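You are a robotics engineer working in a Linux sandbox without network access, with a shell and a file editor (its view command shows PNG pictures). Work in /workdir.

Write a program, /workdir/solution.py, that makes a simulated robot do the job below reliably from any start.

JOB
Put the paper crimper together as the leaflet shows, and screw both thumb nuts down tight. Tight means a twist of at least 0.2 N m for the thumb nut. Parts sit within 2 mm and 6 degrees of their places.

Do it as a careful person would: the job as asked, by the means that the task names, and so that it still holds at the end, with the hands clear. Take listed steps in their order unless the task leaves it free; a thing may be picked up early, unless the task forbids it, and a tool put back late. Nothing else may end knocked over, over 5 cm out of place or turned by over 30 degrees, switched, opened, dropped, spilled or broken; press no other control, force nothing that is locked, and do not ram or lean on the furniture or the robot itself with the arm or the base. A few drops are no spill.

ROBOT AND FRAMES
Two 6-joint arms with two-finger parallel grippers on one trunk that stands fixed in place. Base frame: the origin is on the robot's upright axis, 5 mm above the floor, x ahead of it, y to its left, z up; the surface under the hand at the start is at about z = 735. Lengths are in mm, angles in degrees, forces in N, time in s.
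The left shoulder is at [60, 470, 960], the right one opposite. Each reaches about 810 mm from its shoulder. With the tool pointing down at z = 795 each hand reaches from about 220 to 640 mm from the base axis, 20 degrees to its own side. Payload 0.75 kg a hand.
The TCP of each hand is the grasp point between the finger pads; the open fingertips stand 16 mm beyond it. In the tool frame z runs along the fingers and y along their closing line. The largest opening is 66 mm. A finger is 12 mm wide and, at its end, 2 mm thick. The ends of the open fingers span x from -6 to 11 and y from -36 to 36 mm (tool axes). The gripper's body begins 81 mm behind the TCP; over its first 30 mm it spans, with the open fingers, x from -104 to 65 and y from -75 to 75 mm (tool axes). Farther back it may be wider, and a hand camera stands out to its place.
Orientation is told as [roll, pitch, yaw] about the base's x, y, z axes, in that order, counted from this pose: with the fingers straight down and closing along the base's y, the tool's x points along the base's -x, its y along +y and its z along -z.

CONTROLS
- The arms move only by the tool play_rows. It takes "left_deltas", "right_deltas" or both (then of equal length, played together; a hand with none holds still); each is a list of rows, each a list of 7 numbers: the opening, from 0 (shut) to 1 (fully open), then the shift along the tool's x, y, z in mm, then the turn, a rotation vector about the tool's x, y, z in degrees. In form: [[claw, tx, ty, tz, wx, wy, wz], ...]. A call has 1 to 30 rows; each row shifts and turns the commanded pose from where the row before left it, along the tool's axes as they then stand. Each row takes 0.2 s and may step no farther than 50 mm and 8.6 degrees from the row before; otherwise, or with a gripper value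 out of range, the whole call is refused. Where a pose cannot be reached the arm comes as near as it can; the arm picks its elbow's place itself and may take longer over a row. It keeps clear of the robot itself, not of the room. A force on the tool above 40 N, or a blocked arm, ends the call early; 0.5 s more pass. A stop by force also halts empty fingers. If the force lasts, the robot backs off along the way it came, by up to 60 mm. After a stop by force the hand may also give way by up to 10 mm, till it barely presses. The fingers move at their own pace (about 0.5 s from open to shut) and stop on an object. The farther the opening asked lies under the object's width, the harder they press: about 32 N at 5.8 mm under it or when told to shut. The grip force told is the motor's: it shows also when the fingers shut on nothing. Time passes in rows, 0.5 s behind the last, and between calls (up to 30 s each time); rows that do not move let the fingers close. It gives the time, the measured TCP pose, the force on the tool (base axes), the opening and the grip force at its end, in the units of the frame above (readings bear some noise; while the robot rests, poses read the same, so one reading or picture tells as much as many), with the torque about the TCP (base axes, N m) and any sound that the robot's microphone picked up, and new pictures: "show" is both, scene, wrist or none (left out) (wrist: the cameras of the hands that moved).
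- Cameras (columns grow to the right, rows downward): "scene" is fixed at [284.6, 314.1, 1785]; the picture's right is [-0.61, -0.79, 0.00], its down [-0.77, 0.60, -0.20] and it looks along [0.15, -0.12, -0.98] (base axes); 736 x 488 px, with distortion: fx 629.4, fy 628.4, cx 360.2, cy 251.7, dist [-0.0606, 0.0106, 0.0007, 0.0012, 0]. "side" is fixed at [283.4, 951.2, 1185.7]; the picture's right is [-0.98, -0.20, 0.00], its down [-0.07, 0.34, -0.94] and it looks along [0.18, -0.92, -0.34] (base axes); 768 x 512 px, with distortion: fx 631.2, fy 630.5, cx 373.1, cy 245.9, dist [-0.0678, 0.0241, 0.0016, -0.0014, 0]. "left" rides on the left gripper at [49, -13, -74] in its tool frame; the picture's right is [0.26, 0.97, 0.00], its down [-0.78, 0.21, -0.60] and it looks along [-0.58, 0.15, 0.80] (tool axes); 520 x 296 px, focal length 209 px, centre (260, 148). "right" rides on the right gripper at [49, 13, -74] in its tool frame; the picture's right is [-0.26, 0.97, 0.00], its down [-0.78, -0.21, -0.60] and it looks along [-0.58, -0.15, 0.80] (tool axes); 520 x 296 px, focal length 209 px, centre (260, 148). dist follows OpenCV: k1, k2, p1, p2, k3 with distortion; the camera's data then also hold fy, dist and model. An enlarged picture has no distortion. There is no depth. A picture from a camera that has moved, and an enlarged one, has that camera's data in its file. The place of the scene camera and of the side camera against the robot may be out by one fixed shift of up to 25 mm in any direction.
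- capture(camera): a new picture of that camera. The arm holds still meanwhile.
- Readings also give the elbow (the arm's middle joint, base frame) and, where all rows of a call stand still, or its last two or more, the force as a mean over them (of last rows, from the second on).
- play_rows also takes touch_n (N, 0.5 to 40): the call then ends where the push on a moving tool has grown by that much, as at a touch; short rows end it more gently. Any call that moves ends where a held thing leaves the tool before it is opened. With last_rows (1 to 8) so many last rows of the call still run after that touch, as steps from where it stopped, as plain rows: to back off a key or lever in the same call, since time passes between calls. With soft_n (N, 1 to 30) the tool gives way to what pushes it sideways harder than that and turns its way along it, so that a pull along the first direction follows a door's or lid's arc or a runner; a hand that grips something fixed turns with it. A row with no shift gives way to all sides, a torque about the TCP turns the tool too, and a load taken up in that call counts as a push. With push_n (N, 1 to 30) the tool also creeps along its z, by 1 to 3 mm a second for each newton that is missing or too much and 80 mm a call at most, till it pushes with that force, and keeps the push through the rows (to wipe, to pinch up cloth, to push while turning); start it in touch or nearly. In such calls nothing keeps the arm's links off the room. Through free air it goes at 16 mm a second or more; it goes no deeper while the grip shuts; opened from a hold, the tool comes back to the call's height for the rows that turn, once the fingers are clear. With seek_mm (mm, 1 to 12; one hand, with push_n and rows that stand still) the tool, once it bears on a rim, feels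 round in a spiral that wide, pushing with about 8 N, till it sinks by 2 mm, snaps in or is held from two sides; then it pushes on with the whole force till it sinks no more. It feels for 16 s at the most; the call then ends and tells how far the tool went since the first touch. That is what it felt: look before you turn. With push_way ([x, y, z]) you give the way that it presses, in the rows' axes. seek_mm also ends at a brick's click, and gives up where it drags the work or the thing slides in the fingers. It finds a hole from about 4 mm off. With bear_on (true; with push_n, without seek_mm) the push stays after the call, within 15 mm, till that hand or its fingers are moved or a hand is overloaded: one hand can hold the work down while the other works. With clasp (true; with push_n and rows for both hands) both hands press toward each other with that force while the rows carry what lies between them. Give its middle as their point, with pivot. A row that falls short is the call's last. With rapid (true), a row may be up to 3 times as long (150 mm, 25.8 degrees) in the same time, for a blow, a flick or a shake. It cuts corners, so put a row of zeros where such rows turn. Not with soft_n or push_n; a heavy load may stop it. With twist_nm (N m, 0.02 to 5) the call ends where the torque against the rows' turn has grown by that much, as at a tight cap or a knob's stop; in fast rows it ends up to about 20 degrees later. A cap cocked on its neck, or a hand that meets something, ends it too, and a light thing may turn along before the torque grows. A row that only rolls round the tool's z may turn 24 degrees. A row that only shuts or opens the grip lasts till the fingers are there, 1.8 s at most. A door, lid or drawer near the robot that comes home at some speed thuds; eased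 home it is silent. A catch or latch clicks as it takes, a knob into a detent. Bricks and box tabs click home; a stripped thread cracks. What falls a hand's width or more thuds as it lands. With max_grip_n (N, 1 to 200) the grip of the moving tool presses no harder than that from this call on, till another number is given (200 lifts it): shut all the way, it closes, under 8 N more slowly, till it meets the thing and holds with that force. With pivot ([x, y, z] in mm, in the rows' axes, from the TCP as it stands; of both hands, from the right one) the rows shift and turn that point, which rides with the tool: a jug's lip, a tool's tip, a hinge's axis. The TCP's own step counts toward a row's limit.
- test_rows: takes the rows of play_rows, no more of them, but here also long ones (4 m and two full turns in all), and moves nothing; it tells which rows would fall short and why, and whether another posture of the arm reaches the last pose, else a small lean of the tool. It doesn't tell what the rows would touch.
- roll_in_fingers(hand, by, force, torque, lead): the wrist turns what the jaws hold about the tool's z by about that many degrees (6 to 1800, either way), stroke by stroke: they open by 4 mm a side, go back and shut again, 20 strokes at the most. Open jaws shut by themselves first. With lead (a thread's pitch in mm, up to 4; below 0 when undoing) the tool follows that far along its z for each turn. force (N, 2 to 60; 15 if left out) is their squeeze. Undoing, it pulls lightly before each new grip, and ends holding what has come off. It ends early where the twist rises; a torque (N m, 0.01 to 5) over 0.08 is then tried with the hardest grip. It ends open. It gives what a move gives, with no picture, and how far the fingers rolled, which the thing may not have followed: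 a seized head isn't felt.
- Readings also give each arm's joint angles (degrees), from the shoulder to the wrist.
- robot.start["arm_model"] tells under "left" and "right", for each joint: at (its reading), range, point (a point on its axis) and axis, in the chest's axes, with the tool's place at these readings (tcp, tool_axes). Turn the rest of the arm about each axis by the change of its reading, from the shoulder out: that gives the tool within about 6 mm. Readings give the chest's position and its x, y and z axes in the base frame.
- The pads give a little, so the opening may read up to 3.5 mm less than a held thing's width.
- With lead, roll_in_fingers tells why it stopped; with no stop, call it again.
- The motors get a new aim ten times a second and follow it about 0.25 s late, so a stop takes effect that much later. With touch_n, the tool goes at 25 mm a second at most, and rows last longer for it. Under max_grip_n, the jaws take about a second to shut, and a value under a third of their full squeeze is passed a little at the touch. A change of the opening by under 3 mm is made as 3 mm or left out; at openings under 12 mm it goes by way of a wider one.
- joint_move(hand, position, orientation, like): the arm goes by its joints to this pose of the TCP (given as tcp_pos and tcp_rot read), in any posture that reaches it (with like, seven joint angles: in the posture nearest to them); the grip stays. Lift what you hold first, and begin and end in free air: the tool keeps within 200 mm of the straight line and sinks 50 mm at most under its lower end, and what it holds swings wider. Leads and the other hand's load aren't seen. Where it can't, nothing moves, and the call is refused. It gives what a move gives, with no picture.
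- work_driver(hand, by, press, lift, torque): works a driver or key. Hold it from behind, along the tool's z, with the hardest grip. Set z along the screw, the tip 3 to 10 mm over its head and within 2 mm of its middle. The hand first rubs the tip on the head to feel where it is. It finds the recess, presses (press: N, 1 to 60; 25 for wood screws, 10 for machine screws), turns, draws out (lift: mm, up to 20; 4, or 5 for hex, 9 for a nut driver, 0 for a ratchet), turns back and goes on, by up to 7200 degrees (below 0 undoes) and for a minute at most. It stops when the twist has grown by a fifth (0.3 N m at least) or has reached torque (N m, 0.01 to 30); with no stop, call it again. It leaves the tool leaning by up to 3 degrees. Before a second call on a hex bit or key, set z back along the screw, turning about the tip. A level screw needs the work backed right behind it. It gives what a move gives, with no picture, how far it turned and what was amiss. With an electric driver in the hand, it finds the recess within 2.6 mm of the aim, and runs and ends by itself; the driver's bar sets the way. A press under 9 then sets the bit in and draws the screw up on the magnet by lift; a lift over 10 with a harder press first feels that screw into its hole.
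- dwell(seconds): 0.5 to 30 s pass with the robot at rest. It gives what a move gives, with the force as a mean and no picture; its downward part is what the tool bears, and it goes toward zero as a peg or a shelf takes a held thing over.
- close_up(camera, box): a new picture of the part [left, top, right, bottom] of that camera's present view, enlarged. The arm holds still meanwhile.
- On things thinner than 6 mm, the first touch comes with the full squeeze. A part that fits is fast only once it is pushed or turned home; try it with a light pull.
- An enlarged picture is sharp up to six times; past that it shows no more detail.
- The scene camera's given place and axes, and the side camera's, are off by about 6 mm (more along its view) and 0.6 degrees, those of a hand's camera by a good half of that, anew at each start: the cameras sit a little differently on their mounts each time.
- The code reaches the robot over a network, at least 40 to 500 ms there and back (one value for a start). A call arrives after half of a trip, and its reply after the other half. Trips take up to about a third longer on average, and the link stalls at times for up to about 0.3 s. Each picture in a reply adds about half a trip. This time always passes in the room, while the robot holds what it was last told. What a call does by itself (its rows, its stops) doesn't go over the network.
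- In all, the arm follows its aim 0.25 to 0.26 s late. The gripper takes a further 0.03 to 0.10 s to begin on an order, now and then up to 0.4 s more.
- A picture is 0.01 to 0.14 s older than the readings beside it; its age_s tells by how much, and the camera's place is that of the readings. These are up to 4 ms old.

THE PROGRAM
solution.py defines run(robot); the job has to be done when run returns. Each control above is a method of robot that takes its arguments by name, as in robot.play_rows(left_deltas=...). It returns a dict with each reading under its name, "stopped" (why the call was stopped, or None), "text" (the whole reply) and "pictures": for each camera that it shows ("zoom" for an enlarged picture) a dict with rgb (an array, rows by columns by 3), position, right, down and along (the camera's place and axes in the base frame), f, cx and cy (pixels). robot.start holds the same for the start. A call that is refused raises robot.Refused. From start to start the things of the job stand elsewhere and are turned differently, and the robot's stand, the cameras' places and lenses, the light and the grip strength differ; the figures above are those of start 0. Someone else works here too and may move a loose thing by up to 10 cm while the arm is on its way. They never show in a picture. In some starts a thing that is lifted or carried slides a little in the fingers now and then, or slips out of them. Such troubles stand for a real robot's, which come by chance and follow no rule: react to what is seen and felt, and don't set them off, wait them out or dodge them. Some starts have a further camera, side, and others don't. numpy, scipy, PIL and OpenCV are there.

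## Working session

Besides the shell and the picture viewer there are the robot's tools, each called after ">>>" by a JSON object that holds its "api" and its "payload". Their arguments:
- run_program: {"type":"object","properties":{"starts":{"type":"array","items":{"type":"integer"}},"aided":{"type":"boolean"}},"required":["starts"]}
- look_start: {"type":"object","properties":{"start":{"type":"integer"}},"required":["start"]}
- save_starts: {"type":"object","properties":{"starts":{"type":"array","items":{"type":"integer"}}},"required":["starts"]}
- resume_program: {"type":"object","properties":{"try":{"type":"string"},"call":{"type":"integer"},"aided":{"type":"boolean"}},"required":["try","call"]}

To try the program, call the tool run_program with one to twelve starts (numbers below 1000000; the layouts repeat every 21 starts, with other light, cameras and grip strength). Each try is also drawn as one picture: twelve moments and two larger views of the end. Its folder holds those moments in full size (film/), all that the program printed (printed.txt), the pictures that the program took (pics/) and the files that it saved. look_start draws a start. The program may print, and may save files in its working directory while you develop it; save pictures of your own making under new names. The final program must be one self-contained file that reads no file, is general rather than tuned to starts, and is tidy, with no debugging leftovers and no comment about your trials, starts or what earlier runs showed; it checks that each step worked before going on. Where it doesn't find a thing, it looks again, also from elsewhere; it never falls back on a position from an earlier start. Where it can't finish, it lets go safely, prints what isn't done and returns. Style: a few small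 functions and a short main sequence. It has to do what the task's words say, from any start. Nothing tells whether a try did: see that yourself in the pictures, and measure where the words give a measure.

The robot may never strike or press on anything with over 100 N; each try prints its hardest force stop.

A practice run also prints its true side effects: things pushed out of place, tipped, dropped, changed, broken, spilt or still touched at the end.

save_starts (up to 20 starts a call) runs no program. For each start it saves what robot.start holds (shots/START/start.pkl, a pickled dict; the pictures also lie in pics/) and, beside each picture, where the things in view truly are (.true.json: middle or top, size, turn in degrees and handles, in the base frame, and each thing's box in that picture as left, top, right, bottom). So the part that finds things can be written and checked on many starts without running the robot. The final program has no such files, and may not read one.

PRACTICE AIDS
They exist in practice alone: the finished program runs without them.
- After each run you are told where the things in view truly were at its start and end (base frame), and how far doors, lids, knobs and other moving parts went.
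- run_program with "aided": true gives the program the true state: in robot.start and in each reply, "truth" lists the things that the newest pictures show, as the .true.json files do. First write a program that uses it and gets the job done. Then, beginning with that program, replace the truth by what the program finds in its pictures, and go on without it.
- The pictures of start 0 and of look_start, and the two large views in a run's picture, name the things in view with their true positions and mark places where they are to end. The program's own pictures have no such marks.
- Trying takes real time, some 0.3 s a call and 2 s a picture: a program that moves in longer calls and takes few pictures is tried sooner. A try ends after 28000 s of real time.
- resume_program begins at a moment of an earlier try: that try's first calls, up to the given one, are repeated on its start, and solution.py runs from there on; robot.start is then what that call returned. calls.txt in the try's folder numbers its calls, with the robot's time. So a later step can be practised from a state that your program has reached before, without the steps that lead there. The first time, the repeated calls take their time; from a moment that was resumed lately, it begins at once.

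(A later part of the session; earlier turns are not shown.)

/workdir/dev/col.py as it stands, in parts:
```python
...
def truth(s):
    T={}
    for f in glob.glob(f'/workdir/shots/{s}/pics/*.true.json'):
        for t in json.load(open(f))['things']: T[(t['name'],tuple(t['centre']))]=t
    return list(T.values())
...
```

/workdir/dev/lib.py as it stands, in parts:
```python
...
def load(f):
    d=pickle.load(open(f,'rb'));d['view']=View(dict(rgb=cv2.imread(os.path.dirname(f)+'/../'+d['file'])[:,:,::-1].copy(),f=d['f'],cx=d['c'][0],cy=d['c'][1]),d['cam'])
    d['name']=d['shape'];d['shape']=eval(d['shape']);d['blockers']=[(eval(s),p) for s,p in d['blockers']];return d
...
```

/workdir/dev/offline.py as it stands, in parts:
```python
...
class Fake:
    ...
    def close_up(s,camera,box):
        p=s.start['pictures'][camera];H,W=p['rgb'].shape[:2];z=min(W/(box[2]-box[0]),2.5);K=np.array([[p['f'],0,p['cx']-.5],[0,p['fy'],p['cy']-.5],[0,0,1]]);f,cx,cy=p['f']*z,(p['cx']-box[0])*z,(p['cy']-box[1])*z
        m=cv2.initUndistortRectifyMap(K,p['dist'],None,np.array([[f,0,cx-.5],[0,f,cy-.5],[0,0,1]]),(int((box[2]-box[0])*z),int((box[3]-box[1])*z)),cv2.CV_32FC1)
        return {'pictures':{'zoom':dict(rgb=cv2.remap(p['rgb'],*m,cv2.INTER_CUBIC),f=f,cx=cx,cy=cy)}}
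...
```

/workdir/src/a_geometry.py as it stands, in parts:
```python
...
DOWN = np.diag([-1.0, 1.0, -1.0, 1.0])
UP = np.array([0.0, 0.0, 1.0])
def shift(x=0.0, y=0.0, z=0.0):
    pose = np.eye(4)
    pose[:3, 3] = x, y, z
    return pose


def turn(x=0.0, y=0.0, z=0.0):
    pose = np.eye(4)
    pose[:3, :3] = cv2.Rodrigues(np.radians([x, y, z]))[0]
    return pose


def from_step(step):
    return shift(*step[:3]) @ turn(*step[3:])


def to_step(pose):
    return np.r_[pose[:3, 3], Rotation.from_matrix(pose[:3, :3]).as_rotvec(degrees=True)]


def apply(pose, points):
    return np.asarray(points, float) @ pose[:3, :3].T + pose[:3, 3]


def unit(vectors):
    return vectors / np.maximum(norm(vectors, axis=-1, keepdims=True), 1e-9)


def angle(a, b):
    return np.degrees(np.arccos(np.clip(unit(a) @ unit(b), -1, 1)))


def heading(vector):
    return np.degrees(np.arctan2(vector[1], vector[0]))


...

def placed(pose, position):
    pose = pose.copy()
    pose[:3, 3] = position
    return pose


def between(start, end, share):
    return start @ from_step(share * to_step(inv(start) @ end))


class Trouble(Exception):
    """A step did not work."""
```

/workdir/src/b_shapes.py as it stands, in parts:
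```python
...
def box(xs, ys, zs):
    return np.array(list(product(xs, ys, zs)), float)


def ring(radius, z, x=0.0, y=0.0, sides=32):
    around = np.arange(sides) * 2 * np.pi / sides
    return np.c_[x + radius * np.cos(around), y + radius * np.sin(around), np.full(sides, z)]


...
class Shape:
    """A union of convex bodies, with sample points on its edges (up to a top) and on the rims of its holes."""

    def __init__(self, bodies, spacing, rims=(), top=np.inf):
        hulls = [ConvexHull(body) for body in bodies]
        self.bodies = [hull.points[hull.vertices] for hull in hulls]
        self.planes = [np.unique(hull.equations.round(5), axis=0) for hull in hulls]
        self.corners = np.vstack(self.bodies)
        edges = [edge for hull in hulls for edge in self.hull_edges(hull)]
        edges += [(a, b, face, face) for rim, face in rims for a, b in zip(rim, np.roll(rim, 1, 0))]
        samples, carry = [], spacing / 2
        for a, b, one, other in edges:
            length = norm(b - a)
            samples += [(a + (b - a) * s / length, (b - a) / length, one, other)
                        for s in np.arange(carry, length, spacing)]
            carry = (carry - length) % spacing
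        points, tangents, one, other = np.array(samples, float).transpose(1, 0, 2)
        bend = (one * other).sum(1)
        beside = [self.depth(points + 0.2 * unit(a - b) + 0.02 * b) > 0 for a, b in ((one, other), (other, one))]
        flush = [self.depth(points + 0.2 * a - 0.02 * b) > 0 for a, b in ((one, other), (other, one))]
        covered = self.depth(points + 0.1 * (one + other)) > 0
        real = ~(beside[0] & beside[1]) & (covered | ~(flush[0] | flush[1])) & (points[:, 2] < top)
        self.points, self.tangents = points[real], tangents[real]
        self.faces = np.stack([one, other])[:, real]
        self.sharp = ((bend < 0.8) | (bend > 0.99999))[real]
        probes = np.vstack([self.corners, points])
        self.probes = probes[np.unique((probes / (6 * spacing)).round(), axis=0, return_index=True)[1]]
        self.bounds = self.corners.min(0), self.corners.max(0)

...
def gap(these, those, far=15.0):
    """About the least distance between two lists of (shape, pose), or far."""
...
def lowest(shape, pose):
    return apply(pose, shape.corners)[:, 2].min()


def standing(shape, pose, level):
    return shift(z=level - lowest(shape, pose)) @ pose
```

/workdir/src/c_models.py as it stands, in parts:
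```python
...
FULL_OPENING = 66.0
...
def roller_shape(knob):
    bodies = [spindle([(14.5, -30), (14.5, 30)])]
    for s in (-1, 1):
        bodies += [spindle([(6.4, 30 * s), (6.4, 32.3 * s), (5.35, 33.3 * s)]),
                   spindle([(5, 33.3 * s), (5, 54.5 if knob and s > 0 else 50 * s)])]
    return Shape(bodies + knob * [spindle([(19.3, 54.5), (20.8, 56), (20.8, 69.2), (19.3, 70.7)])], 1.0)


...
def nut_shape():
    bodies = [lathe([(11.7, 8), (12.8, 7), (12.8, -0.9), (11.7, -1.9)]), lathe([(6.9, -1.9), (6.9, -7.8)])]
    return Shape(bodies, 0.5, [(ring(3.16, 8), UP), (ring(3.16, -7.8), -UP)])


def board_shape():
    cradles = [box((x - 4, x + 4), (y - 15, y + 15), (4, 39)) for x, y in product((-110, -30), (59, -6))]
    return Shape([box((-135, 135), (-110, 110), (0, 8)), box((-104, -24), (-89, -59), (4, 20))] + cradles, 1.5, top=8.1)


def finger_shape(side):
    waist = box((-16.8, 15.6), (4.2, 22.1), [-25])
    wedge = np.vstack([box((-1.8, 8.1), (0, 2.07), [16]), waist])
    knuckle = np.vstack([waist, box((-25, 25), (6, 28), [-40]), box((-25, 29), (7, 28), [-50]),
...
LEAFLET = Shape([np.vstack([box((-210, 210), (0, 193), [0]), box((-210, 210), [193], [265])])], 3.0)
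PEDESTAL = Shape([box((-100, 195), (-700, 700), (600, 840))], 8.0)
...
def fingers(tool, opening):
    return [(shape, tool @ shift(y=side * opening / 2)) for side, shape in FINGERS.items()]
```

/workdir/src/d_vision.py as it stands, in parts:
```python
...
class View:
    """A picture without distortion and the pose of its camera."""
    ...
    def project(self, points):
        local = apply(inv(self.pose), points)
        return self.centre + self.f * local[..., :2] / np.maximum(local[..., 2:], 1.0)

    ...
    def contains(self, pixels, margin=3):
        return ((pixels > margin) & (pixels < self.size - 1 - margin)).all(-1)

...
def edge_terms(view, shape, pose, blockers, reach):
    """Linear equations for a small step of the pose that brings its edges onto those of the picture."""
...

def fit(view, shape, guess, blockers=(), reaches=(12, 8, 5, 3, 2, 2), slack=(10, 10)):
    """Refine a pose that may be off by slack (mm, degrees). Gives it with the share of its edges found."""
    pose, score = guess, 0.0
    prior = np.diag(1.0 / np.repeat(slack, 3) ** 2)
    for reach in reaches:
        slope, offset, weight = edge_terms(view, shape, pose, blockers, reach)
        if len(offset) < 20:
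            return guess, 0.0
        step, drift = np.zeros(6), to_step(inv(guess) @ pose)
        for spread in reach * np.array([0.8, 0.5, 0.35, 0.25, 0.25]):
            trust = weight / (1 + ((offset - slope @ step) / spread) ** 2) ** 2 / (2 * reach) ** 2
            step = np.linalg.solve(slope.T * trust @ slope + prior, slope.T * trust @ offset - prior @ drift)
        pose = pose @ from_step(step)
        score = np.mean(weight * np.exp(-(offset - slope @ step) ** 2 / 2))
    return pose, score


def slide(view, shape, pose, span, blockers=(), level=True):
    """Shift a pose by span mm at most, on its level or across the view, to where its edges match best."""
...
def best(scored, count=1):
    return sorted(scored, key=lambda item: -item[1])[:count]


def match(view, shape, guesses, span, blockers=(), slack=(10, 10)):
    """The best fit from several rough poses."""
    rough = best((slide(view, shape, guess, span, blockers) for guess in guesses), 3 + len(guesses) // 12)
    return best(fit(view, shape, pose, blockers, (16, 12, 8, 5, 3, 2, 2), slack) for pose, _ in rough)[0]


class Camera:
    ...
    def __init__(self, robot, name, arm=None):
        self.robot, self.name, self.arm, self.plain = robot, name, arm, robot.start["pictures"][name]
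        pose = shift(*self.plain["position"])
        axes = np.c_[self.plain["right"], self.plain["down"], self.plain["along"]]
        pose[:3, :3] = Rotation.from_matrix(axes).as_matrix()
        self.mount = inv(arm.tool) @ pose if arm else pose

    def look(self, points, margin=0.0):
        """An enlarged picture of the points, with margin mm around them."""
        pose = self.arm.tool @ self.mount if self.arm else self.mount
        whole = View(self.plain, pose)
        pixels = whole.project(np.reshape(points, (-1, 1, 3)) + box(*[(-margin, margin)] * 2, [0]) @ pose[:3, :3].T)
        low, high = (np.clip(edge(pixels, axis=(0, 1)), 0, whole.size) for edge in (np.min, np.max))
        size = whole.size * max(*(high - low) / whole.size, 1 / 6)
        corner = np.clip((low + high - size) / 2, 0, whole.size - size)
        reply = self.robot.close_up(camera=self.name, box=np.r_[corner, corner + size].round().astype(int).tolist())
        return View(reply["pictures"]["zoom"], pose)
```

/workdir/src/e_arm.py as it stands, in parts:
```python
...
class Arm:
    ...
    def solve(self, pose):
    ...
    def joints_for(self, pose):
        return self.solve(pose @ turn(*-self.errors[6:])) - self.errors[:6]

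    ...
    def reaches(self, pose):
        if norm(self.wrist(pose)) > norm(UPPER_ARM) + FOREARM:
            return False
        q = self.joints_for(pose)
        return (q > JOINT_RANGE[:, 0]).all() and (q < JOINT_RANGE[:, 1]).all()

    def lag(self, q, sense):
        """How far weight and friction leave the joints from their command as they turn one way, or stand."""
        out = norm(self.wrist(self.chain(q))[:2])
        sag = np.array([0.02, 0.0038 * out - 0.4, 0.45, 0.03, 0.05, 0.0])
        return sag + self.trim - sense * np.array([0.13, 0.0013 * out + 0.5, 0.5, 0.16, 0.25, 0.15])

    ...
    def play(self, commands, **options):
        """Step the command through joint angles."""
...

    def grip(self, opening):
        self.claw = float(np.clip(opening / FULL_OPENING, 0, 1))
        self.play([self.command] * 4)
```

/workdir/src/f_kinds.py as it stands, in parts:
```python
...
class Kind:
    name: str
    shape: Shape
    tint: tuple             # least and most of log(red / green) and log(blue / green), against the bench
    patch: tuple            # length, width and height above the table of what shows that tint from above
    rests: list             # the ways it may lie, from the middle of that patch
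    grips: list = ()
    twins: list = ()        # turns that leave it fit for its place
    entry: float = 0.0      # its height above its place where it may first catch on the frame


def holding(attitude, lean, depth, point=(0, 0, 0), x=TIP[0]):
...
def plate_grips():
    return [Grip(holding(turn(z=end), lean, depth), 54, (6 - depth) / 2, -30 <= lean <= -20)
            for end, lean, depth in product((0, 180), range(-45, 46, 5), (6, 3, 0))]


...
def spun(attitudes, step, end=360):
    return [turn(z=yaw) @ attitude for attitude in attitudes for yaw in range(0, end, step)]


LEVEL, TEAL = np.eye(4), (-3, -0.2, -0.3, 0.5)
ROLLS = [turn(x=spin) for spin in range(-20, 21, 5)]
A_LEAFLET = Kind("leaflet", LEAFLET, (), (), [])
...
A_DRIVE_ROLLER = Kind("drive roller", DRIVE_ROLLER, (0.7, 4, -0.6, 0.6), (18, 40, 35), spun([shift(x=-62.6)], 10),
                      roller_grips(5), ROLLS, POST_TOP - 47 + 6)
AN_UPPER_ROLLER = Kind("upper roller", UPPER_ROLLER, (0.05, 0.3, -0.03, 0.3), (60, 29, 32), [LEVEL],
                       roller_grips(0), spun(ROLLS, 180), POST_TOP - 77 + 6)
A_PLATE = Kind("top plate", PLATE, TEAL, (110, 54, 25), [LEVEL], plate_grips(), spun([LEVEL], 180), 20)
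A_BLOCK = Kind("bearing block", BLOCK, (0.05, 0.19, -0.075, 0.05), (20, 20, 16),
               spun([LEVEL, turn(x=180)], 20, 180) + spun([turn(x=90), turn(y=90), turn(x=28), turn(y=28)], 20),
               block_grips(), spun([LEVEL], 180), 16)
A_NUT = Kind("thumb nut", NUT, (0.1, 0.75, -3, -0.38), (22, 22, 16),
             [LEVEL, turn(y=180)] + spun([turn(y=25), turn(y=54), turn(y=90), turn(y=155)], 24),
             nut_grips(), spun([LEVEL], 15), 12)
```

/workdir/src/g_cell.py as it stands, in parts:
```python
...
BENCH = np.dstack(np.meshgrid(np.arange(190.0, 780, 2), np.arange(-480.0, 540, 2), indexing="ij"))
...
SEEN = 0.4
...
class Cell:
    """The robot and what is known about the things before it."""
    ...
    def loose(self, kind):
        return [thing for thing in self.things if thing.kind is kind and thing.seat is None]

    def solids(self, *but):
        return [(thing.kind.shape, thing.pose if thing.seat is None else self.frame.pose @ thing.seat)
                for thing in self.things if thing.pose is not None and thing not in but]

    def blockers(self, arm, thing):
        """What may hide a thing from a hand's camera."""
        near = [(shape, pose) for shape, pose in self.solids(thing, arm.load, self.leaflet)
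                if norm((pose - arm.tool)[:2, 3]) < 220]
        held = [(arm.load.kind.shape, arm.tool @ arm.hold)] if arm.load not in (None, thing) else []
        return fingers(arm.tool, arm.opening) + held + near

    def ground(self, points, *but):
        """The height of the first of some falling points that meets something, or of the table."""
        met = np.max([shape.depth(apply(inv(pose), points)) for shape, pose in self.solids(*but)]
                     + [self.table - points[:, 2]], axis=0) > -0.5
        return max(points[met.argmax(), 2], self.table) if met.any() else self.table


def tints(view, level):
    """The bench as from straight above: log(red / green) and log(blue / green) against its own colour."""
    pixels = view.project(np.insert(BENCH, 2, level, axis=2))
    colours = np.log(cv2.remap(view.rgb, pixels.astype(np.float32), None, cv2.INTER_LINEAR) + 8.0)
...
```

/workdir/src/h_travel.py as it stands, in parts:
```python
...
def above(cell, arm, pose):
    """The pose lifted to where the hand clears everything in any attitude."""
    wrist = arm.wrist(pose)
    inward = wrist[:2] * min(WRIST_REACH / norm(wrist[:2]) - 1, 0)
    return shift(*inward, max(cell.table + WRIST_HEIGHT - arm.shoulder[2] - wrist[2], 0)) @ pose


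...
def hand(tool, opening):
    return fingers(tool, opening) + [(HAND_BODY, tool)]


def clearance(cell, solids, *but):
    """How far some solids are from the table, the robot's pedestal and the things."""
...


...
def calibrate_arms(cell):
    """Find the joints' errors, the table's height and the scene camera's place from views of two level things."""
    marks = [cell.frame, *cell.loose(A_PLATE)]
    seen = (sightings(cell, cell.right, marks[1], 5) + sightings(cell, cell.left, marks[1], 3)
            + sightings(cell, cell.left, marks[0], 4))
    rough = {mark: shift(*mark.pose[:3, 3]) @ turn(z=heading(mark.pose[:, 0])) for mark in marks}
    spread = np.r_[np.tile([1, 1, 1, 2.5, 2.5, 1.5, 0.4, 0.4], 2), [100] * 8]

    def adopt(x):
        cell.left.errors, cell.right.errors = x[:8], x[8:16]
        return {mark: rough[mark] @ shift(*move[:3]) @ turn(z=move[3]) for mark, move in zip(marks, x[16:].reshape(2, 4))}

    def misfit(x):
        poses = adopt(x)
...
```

View /workdir/v/a.png

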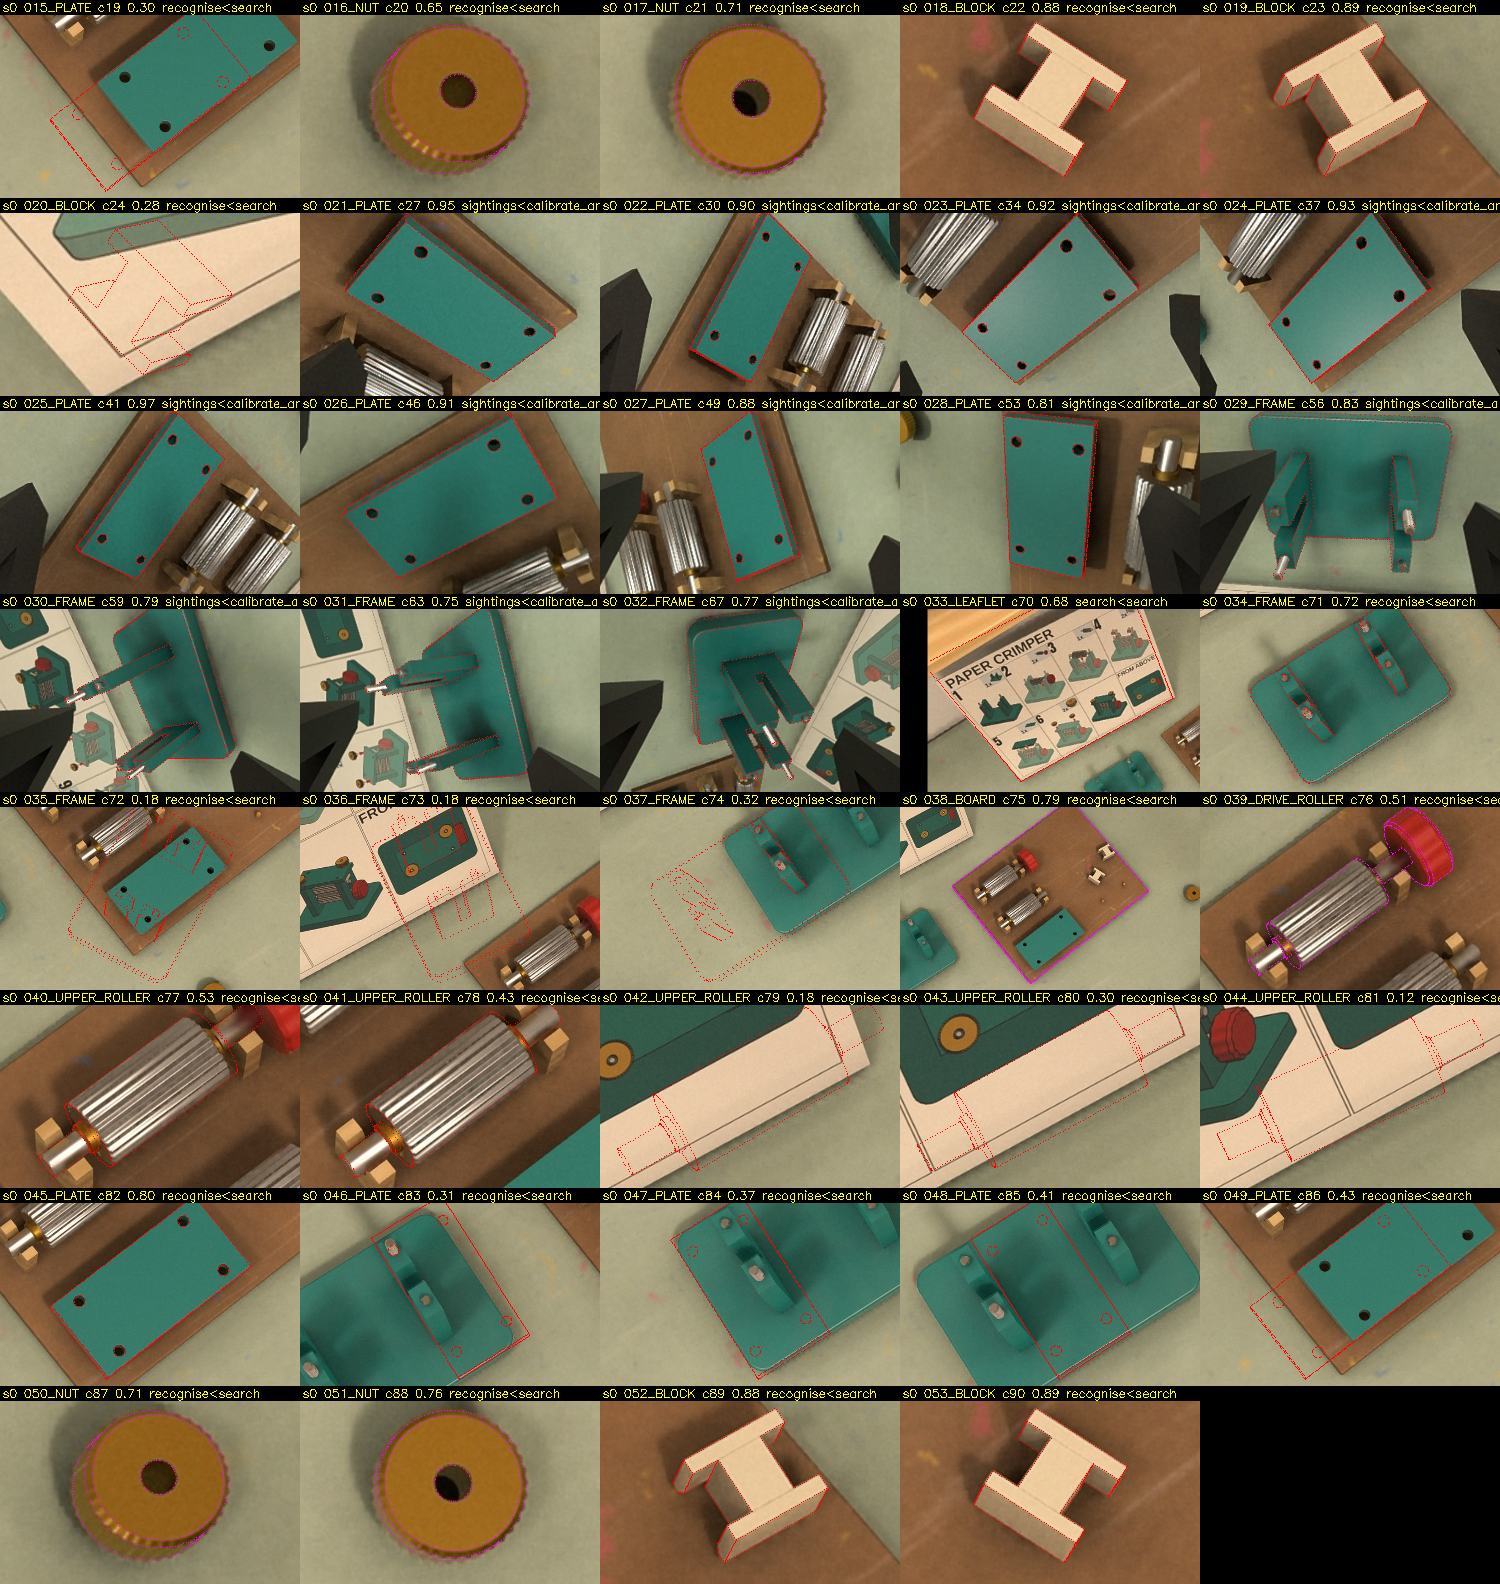

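```bash
cd /workdir && cat > dev/ed.py <<'E'
import re
def sub(f,a,b):
    p='/workdir/'+f;s=open(p).read();assert s.count(a)==1,(f,s.count(a),a[:60]);open(p,'w').write(s.replace(a,b))
def put(f,code):
    """replace the def/class blocks of the same names (top level or methods)"""
    p='/workdir/'+f;s=open(p).read();code=code.strip('\n');ind=re.match(' *',code).group()
    for blk in re.split(r'\n+(?=%s(?:def|class) )'%ind,code):
        name=re.match(r' *(def|class) (\w+)',blk).group(2)
        m=re.search(r'^%s(def|class) %s\b.*\n(?:(?:%s .*)?\n)*'%(ind,name,ind),s+'\n',re.M)
        if m: old=m.group().rstrip('\n');s=s.replace(old,blk.rstrip('\n'));last=blk.rstrip('\n')
        else: s=s.replace(last,last+('\n\n' if ind else '\n\n\n')+blk.rstrip('\n')) if 'last' in dir() else s.rstrip('\n')+('\n\n' if ind else '\n\n\n')+blk.rstrip('\n')+'\n';last=blk.rstrip('\n')
    open(p,'w').write(s)
def drop(f,name,ind=''):
    p='/workdir/'+f;s=open(p).read();m=re.search(r'^%s(def|class) %s\b.*\n(?:(?:%s .*)?\n)*'%(ind,name,ind),s,re.M);open(p,'w').write(s.replace(m.group(),''))
E
cd dev && python - <<'E'
from ed import *
sub('src/b_shapes.py','rims=(), top=np.inf):\n','rims=(), top=np.inf, rough=0.12):\n        self.rough = rough\n')
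sub('src/c_models.py','(19.3, 70.7)])], 1.0)','(19.3, 70.7)])], 1.0,\n                 rough=0.5)')
sub('src/c_models.py','(ring(3.16, -7.8), -UP)])','(ring(3.16, -7.8), -UP)], rough=0.25)')
put('src/c_models.py','''
def board_shape():
    bodies = [box((-135, 135), (-110, 110), (0, 8)), box((-104, -24), (-89, -59), (4, 20))]
    for x, y in product((-110, -30), (59, -6)):
        bodies += [box((x - 4, x + 4), (y + low, y + high), (4, top))
                   for low, high, top in ((-15, -9, 39), (-9, 9, 27), (9, 15, 39))]
    return Shape(bodies, 1.0, top=8.1)
''')
put('src/d_vision.py','''
def fit(view, shape, guess, blockers=(), reaches=(12, 8, 5, 3, 2, 2), slack=(10, 10)):
    """Refine a pose that may be off by slack (mm, degrees). Gives it with the share of its edges found."""
    pose, score = guess, 0.0
    prior = np.diag(1.0 / np.repeat(slack, 3) ** 2)
    grain = max(1.0, shape.rough * view.f / norm((guess - view.pose)[:3, 3]))
    for reach in np.add(reaches, 2 * grain - 2):
        slope, offset, weight = edge_terms(view, shape, pose, blockers, reach)
        if len(offset) < 20:
            return guess, 0.0
        step, drift = np.zeros(6), to_step(inv(guess) @ pose)
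        for spread in reach * np.array([0.8, 0.5, 0.35, 0.25, 0.25]):
            trust = weight / (1 + ((offset - slope @ step) / spread) ** 2) ** 2 / (2 * reach) ** 2
            step = np.linalg.solve(slope.T * trust @ slope + prior, slope.T * trust @ offset - prior @ drift)
        pose = pose @ from_step(step)
        score = np.mean(weight * np.exp(-((offset - slope @ step) / grain) ** 2 / 2))
    return pose, score
''')
put('src/e_arm.py','''
    def grip(self, opening):
        """Move the fingers, with the arm pressing on nothing."""
        self.claw = float(np.clip(opening / FULL_OPENING, 0, 1))
        self.play([self.joints - self.lag(self.joints, 0)] * 5)
''')
sub('src/f_kinds.py','(6 - depth) / 2, -30 <= lean <= -20)','(6 - depth) / 2, 25 <= lean <= 35)')
sub('src/f_kinds.py','ROLLS = [turn(x=spin) for spin in range(-20, 21, 5)]','ROLLS = [turn(x=spin) for spin in range(-60, 61, 5)]')
sub('src/f_kinds.py','where it may first catch on the frame\n','where it may first catch on the frame\n    sides: list = ()        # directions in it that may point up half way through turning it over\n')
sub('src/f_kinds.py','spun([LEVEL], 180), 16)','spun([LEVEL], 180), 16, [(0, 1, 0), (0, -1, 0)])')
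sub('src/f_kinds.py','spun([LEVEL], 15), 12)','spun([LEVEL], 15), 12, ring(1, 0))')
drop('src/g_cell.py','ground','    ')
put('src/g_cell.py','''
    def blockers(self, arm, thing):
        """What may hide a thing from a hand's camera."""
        near = [(shape, pose) for shape, pose in self.solids(thing, arm.load, self.leaflet, self.board)
                if norm((pose - arm.tool)[:2, 3]) < 200]
        held = [(arm.load.kind.shape, arm.tool @ arm.hold)] if arm.load not in (None, thing) else []
        return fingers(arm.tool, arm.opening) + held + near

    def landed(self, thing, pose, way=UP, start=10.0):
        """The pose moved down along a way, from start mm higher, till it rests on something."""
        shape, way = thing.kind.shape, way / way[2]
        under = [] if thing in (self.frame, self.board) else self.solids(thing, self.leaflet)
        bottom = self.table - lowest(shape, pose)
        while start > bottom and (room := gap([(shape, shift(*start * way) @ pose)], under)) > -1.0:
            start -= max(room, 0.5)
        return shift(*(start + 1.0 if start > bottom else bottom) * way) @ pose
''')
put('src/g_cell.py','''
def tints(view, level, known):
    """The bench as from straight above: log(red / green) and log(blue / green) against its own colour."""
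    pixels = view.project(np.insert(BENCH, 2, level, axis=2))
    rgb = view.rgb.copy()
    for shape, pose in known:
        cv2.fillConvexPoly(rgb, cv2.convexHull(view.project(apply(pose, shape.corners)).round().astype(np.int32)), 0)
    colours = np.log(cv2.remap(rgb, pixels.astype(np.float32), None, cv2.INTER_LINEAR) + 8.0)
    seen = colours[view.contains(pixels)]
    colours -= np.median(seen[seen[:, 1] >= np.median(seen[:, 1])], axis=0)
    return (colours[..., ::2] - colours[..., 1:2]) * (colours.max(2, keepdims=True) > -1.6)


def patches(cell, view, kind):
    """Poses of the patches of a kind's colour and size that no known thing accounts for, likeliest first."""
    length, width, height = kind.patch
    tint = tints(view, cell.table + height, cell.solids(cell.board, None if kind.tint == TEAL else cell.frame))
    mask = ((tint > kind.tint[::2]) & (tint < kind.tint[1::2])).all(2).astype(np.float32)
    reach = int(np.hypot(length, width) / 4) + 7
    across = 2 * np.dstack(np.mgrid[-reach:reach + 1, -reach:reach + 1])
    yaws, answers = range(-180, 0, 6 if length != width else 180), []
    for yaw in yaws:
        outside = (abs(across @ turn(z=yaw)[:2, :2]) - (length / 2, width / 2)).max(2)
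        inner, rim = outside <= 0, (outside > 2) & (outside < 12)
        answers.append(cv2.filter2D(mask, -1, inner / inner.sum() - rim / rim.sum()))
    answer, turns = np.max(answers, axis=0), np.argmax(answers, axis=0)
    for _ in range(6):
        at = np.unravel_index(answer.argmax(), answer.shape)
        if answer[at] < 0.2:
            return
        yield shift(*BENCH[at], cell.table + height) @ turn(z=yaws[turns[at]])
        answer[norm(BENCH - BENCH[at], axis=2) < 0.4 * (length + width)] = 0


def recognise(cell, camera, thing, patch):
    """Look closely at a patch. Gives the pose that the thing has if it is there, and its score."""
    kind, way = thing.kind, camera.pose[:3, 3] - patch[:3, 3]
    guesses = [standing(kind.shape, patch @ rest, cell.table) for rest in kind.rests]
    if thing not in (cell.frame, cell.board):
        move = cell.landed(thing, patch @ kind.rests[0], way, 130) @ inv(patch @ kind.rests[0])
        guesses = [move @ patch @ rest for rest in kind.rests]
    view = camera.look([apply(guess, box(*zip(*kind.shape.bounds))) for guess in guesses], 15)
    pose, score = match(view, kind.shape, guesses, 5 + kind.patch[0] / 10, slack=(10, 8))
    return cell.landed(thing, levelled(pose) if angle(pose[:3, 2], UP) < 7 else pose, way, 20), score


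def search(cell, camera):
    """Look over the bench for the things whose places are not known."""
    view = camera.look(np.insert(BENCH[::20, ::20], 2, cell.table, axis=2), 100)
    if cell.leaflet.pose is None:
        guesses = [shift(BENCH.max() - 100, y, cell.table) @ turn(z=yaw) for y in (0, 160, 320) for yaw in range(-108, -70, 3)]
        cell.leaflet.pose = match(view, LEAFLET, guesses, 90, slack=(10, 1))[0]
    for kind in dict.fromkeys(thing.kind for thing in cell.things if thing.pose is None):
        missing = [thing for thing in cell.loose(kind) if thing.pose is None]
        for pose, score in best([recognise(cell, camera, missing[0], patch) for patch in patches(cell, view, kind)], 6):
            if missing and score > SEEN and gap([(kind.shape, pose)], cell.solids(cell.board, cell.leaflet)) > -4:
                missing.pop().pose = pose
''')
put('src/d_vision.py','''
    def look(self, points, margin=0.0):
        """An enlarged picture of the points, with margin mm around them."""
        whole = View(self.plain, self.pose)
        around = box((-margin, margin), (-margin, margin), [0]) @ whole.pose[:3, :3].T
        pixels = whole.project(np.reshape(points, (-1, 1, 3)) + around)
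        low, high = (np.clip(edge(pixels, axis=(0, 1)), 0, whole.size) for edge in (np.min, np.max))
        size = whole.size * max(*(high - low) / whole.size, 1 / 6)
        corner = np.clip((low + high - size) / 2, 0, whole.size - size)
        reply = self.robot.close_up(camera=self.name, box=np.r_[corner, corner + size].round().astype(int).tolist())
        return View(reply["pictures"]["zoom"], whole.pose)
''')
sub('src/d_vision.py','''if arm else pose

''','''if arm else pose

    @property
    def pose(self):
        return self.arm.tool @ self.mount if self.arm else self.mount

''')
put('src/a_geometry.py','''
def placed(pose, position):
    return shift(*position - pose[:3, 3]) @ pose


def levelled(pose):
    return shift(*pose[:3, 3]) @ turn(z=heading(pose[:, 0]))
''')
sub('src/h_travel.py','shift(*mark.pose[:3, 3]) @ turn(z=heading(mark.pose[:, 0]))','levelled(mark.pose)')
put('src/h_travel.py','''
def sight(cell, arm, thing, guesses, span):
    """Measure a thing's pose with a hand's camera, starting from the likeliest guess."""
    shape, blockers = thing.kind.shape, cell.blockers(arm, thing)
    view = arm.camera.look(apply(guesses[0], shape.corners), span + 4)
    pose, score = match(view, shape, guesses[:1], span, blockers)
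    if len(guesses) > 1:
        places = (pose if score > SEEN else guesses[0])[:3, 3] - guesses[0][:3, 3]
        other = match(view, shape, [shift(*places) @ guess for guess in guesses], 5 if score > SEEN else span, blockers)
        pose, score = other if other[1] > score + 0.02 else (pose, score)
    if score < SEEN:
        raise Trouble(f"the {thing.kind.name} is not where it was expected")
    return pose
''')
E
cd .. && cat > src/i_plan.py <<'E'
# ---------------------------------------------------------------- choosing a grip

STANDOFF, SPARE = 40.0, 11.0
MOST_LEAN = 56.0


@dataclass
class Move:
    cost: float
    arm: Arm
    grip: Grip
    target: np.ndarray = None   # where the part goes: on the table or, if final, in the frame
    final: bool = False


def effort(cell, arm, tool):
    """The cost of an awkward posture; infinite out of reach."""
    if -tool[2, 2] < np.cos(np.radians(MOST_LEAN)) or not arm.reaches(tool):
        return np.inf
    if not arm.reaches(above(cell, arm, tool)) or not arm.reaches(tool @ shift(z=-STANDOFF)):
        return np.inf
    q = arm.joints_for(tool)
    return (angle(-tool[:3, 2], UP) / 20) ** 2 + (q[5] / 120) ** 2 + max(25 - q[4], 0) / 5 + max(42 - q[2], 0) / 8


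def crowding(room, wanted=6.0):
    """The cost of a tight spot; infinite where there is no room."""
    return max(wanted - room, 0) ** 2 / 2 if room > 1.0 else np.inf


def room_to_take(cell, arm, part, pose, grip):
    tool = pose @ inv(grip.hold)
    ready = tool @ shift(z=-STANDOFF)
    room = gap(hand(tool, grip.width + SPARE + 4), [(part.kind.shape, pose)])
    for on_way in (tool, between(tool, ready, 0.4), ready, shift(z=25) @ tool, shift(z=60) @ tool):
        if room > 0:
            room = min(room, clearance(cell, hand(on_way, grip.width + SPARE), part))
    return room


def cheapest(moves, extra_cost, count=1):
    """The cheapest moves once an extra cost, slow to work out, is added."""
    kept = []
    for move in sorted(moves, key=lambda move: move.cost):
        if move.cost == np.inf or len(kept) == count and move.cost >= kept[-1].cost - 0.5:
            break
        move.cost += extra_cost(move)
        kept = sorted(kept + [move] * int(move.cost < np.inf), key=lambda move: move.cost)[:count]
    return kept


def pickups(cell, part, pose, arms, grips):
    moves = [Move(grip.cost + effort(cell, arm, pose @ inv(grip.hold)), arm, grip) for arm, grip in product(arms, grips)]
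    return cheapest(moves, lambda move: crowding(room_to_take(cell, move.arm, part, pose, move.grip)), 12)


def direct_move(cell, part, pose, seat):
    """The best way for the left hand to take a part straight to its place, if there is one."""
    def tool(move):
        return cell.frame.pose @ move.target @ inv(move.grip.hold)

    moves = [Move(pick.cost, pick.arm, pick.grip, seat @ twin, True) for twin, pick in product(
        part.kind.twins, pickups(cell, part, pose, [cell.left], [grip for grip in part.kind.grips if grip.final]))]
    for move in moves:
        move.cost += effort(cell, move.arm, shift(z=part.kind.entry + 8) @ tool(move))
    return cheapest(moves, lambda move: crowding(
        clearance(cell, hand(shift(z=7) @ tool(move), move.grip.width + 6), part), 4))


def free_spots(cell, part, arm):
    """Roomy spots on the table that the left hand reaches upright, near an arm."""
    scored = []
    for x, y in product(range(270, 420, 20), range(-80, 240, 25)):
        pose = standing(part.kind.shape, shift(x, y) @ turn(z=-90), cell.table)
        if norm((pose[:3, 3] - cell.left.shoulder)[:2]) < 570:
            room = gap([(part.kind.shape, pose)], cell.solids(part) + [(PEDESTAL, shift(x=60))], 50)
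            scored.append((pose[:3, 3], room - max(norm((pose[:3, 3] - arm.shoulder)[:2]) - 500, 0) / 4))
    return [spot for spot, _ in best(scored, 4)]


def staged_move(cell, part, pose, seat, ups, moves_after):
    """The best way to lay a part down within the left hand's reach, with one of some directions in it up."""
    def put_down_cost(move):
        cost = crowding(room_to_take(cell, move.arm, part, move.target, move.grip))
        if cost < np.inf:
            cost += crowding(gap([(part.kind.shape, move.target)], cell.solids(part)) - 6, 9)
        return cost

    def take_and_put_cost(move):
        cost = crowding(room_to_take(cell, move.arm, part, pose, move.grip))
        if cost == np.inf:
            return cost
        targets = [(standing(part.kind.shape, placed(attitude, spot), cell.table), off) for (held, off), spot
                   in product(leans[move.grip], spots[move.arm]) for attitude in spun([held], 30)]
        puts = cheapest([Move(off / 2 + effort(cell, move.arm, target @ inv(move.grip.hold)), move.arm, move.grip, target)
                         for target, off in targets], put_down_cost, 4)
        for put in puts:
            if plan(cell, part, put.target, seat, moves_after):
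                move.target = put.target
                return cost + put.cost - least[move.grip]
        return np.inf

    spots = {arm: free_spots(cell, part, arm) for arm in cell.arms}
    tools = np.array([DOWN @ turn(y=lean) for lean in range(-50, 51, 5)])
    leans, least = {}, {}
    for grip in part.kind.grips:
        held = tools @ grip.hold
        off = np.degrees(np.arccos(np.clip((held[:, 2, :3] @ np.transpose(ups)).max(1), -1, 1)))
        allowed = np.flatnonzero(off < (11 if len(part.kind.sides) else 2))
        if len(allowed):
            leans[grip] = [(held[k], off[k]) for k in allowed]
            least[grip] = min(off[k] / 2 + (angle(-tools[k, :3, 2], UP) / 20) ** 2 for k in allowed) + 1
    return cheapest([Move(grip.cost + least[grip] + effort(cell, arm, pose @ inv(grip.hold)), arm, grip)
                     for arm, grip in product(cell.arms, leans)], take_and_put_cost)


def plan(cell, part, pose, seat, stages=3):
    """The next move for a part: into its place, else upright onto the table, else onto its side, else just nearer."""
    moves = direct_move(cell, part, pose, seat)
    for after, ups in enumerate([[twin[:3, 2] for twin in part.kind.twins], part.kind.sides, [pose[2, :3]]][:stages]):
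        if not moves and len(ups):
            moves = staged_move(cell, part, pose, seat, ups, after)
    return moves[0] if moves else None
E
cat > dev/plantest.py <<'E'
from offline import *
STEPS=[(A_DRIVE_ROLLER,shift(z=47)),(AN_UPPER_ROLLER,shift(z=77)),(A_BLOCK,shift(40,0,90)),(A_BLOCK,shift(-40,0,90)),(A_PLATE,shift(z=102)),(A_NUT,shift(40,19,114)),(A_NUT,shift(-40,-19,114))]
def world(n):
    c=Cell(Fake(n));T=truth(n);fr=[t for t in T if t['name'].endswith('frame')][0];c.table=fr['foot_top_z'][0]
    f=f'/workdir/v/seen{n}.pkl'
    if not os.path.exists(f): search(c,c.scene);pickle.dump([x.pose for x in c.things],open(f,'wb'))
    seen=pickle.load(open(f,'rb'));c.leaflet.pose=seen[0]
    for x in c.things[1:]: x.pose=None
    by=[t for t in T if t['name'].endswith('board')][0]['yaw']
    for x in c.things[1:]:
        t=[t for t in T if t['name'].endswith(x.kind.name)][0];T.remove(t);P=shift(*t['centre'])@turn(z=by if 'roller' in t['name'] else t['yaw'])
        if t['tilt'] and 'roller' not in t['name']:
            q=min([p for p,y in zip(seen,c.things) if p is not None and y.kind is x.kind],key=lambda p:norm(p[:3,3]-P[:3,3]));P=placed(q,P[:3,3])
        x.pose=P@inv(shift(*np.mean(x.kind.shape.bounds,axis=0)))
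    return c
if __name__=='__main__':
  for n in map(int,sys.argv[1:]):
    c=world(n);t0=time.time();o=''
    far=apply(c.frame.pose,(40,19,0))-c.left.shoulder;d=norm(far[:2])
    if d>580: c.frame.pose=shift(*-unit(far[:2])*(d-570))@c.frame.pose;o+=f'pull{d-570:.0f} '
    for kind,seat in STEPS:
        part=c.loose(kind)[0];o+='| '+kind.name.split()[-1][0]+' '
        for _ in range(5):
            m=plan(c,part,part.pose,seat)
            if m is None: o+='NONE ';break
            a=angle(-(part.pose@inv(m.grip.hold))[:3,2],UP);b=angle(-(m.target@inv(m.grip.hold))[:3,2],UP);o+=f'{m.arm.name[0].upper()}{a:.0f}>{b:.0f}({m.cost:.0f}) '
            if m.final: break
            part.pose=m.target
        part.seat=seat
    print(n,f'{time.time()-t0:.0f}s',o,flush=True)
E
cd dev; export OMP_NUM_THREADS=1; (timeout 500 python plantest.py 0 2 4 6 8 10 12 14 16 18 > ../v/p0.txt 2>&1 & timeout 500 python plantest.py 1 3 5 7 9 11 13 15 17 19 > ../v/p1.txt 2>&1; wait); cat ../v/p0.txt ../v/p1.txt | sort -n
```

```text
0 3s | r L20>0(2) | r L5>0(1) | b R0>0(0) L0>0(0) | b R0>0(0) L0>0(0) | p L25>25(4) | n L0>0(0) | n R0>0(0) L0>0(0) 
1 13s pull106 | r R7>5(0) L0>0(0) | r R0>0(0) L0>0(0) | b R35>50(15) L0>5(0) | b R0>0(0) L0>0(0) | p R0>0(5) L25>25(15) | n R0>0(0) L0>0(1) | n R0>0(0) L0>0(0) 
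2 2s | r L25>0(5) | r L5>0(1) | b R0>0(0) L0>0(0) | b L15>10(4) | p L25>25(4) | n R0>0(0) L0>0(0) | n L0>0(0) 
3 3s | r L5>0(0) | r L0>0(0) | b L20>20(5) | b R5>5(0) L0>0(0) | p L25>25(4) | n R0>0(0) L0>0(0) | n L25>25(4) L0>0(0) 
4 6s | r L38>35(11) L0>0(0) | r L22>10(2) L0>0(0) | b R10>10(7) L0>0(0) | b R0>0(0) L0>0(0) | p L25>25(4) | n R0>0(0) L0>0(0) | n R0>0(0) L0>0(0) 
5 4s | r L22>10(2) L0>0(0) | r L15>0(1) | b R0>0(0) L0>0(0) | b R0>0(0) L0>0(0) | p L25>25(4) | n R10>10(1) L0>0(0) | n R0>0(0) L0>0(0) 
6 5s | r L25>0(4) | r L10>0(1) | b L0>0(0) | b R16>10(4) L0>0(0) | p L25>25(4) | n R10>10(1) L0>0(0) | n R32>50(14) L5>0(0) 
7 4s | r L25>15(3) L0>0(0) | r L20>0(1) | b R0>0(0) L0>0(0) | b L0>0(0) | p L25>25(4) | n L25>25(6) L0>0(0) | n R5>5(0) L0>0(0) 
8 4s pull49 | r R29>15(16) L0>0(1) | r R18>10(1) L0>0(0) | b L5>5(1) | b NONE | p L35>35(7) | n R5>5(0) L0>0(0) | n R5>5(0) L0>0(0) 
9 8s | r L22>10(2) L0>0(0) | r L10>0(1) | b R40>40(15) L0>0(1) | b R13>20(7) L0>0(0) | p L25>25(4) | n R0>0(0) L0>0(0) | n L0>0(0) 
10 4s | r L25>15(3) L0>0(1) | r L15>0(1) | b R30>30(6) L0>0(0) | b L0>0(0) | p L25>25(4) | n R0>0(0) L0>0(0) | n R0>0(0) L0>0(0) 
12 3s pull19 | r L25>15(3) L0>0(0) | r L20>0(2) | b R30>30(5) L0>0(1) | b L29>5(11) | p L25>25(4) | n R0>0(0) L0>0(1) | n R0>0(0) L0>0(0) 
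14 5s pull39 | r R28>20(5) L0>0(0) | r R15>0(1) L0>0(0) | b NONE | b R0>0(0) L0>0(0) | p L30>30(5) | n L10>10(2) L0>0(1) | n R15>15(1) L0>0(0) 
16 11s pull60 | r R28>20(5) L0>0(0) | r R18>10(1) L0>0(0) | b R5>5(0) L0>0(0) | b R0>0(0) L0>0(0) | p R0>0(6) L25>25(15) | n L0>0(0) | n R17>10(2) L0>0(0) 
```

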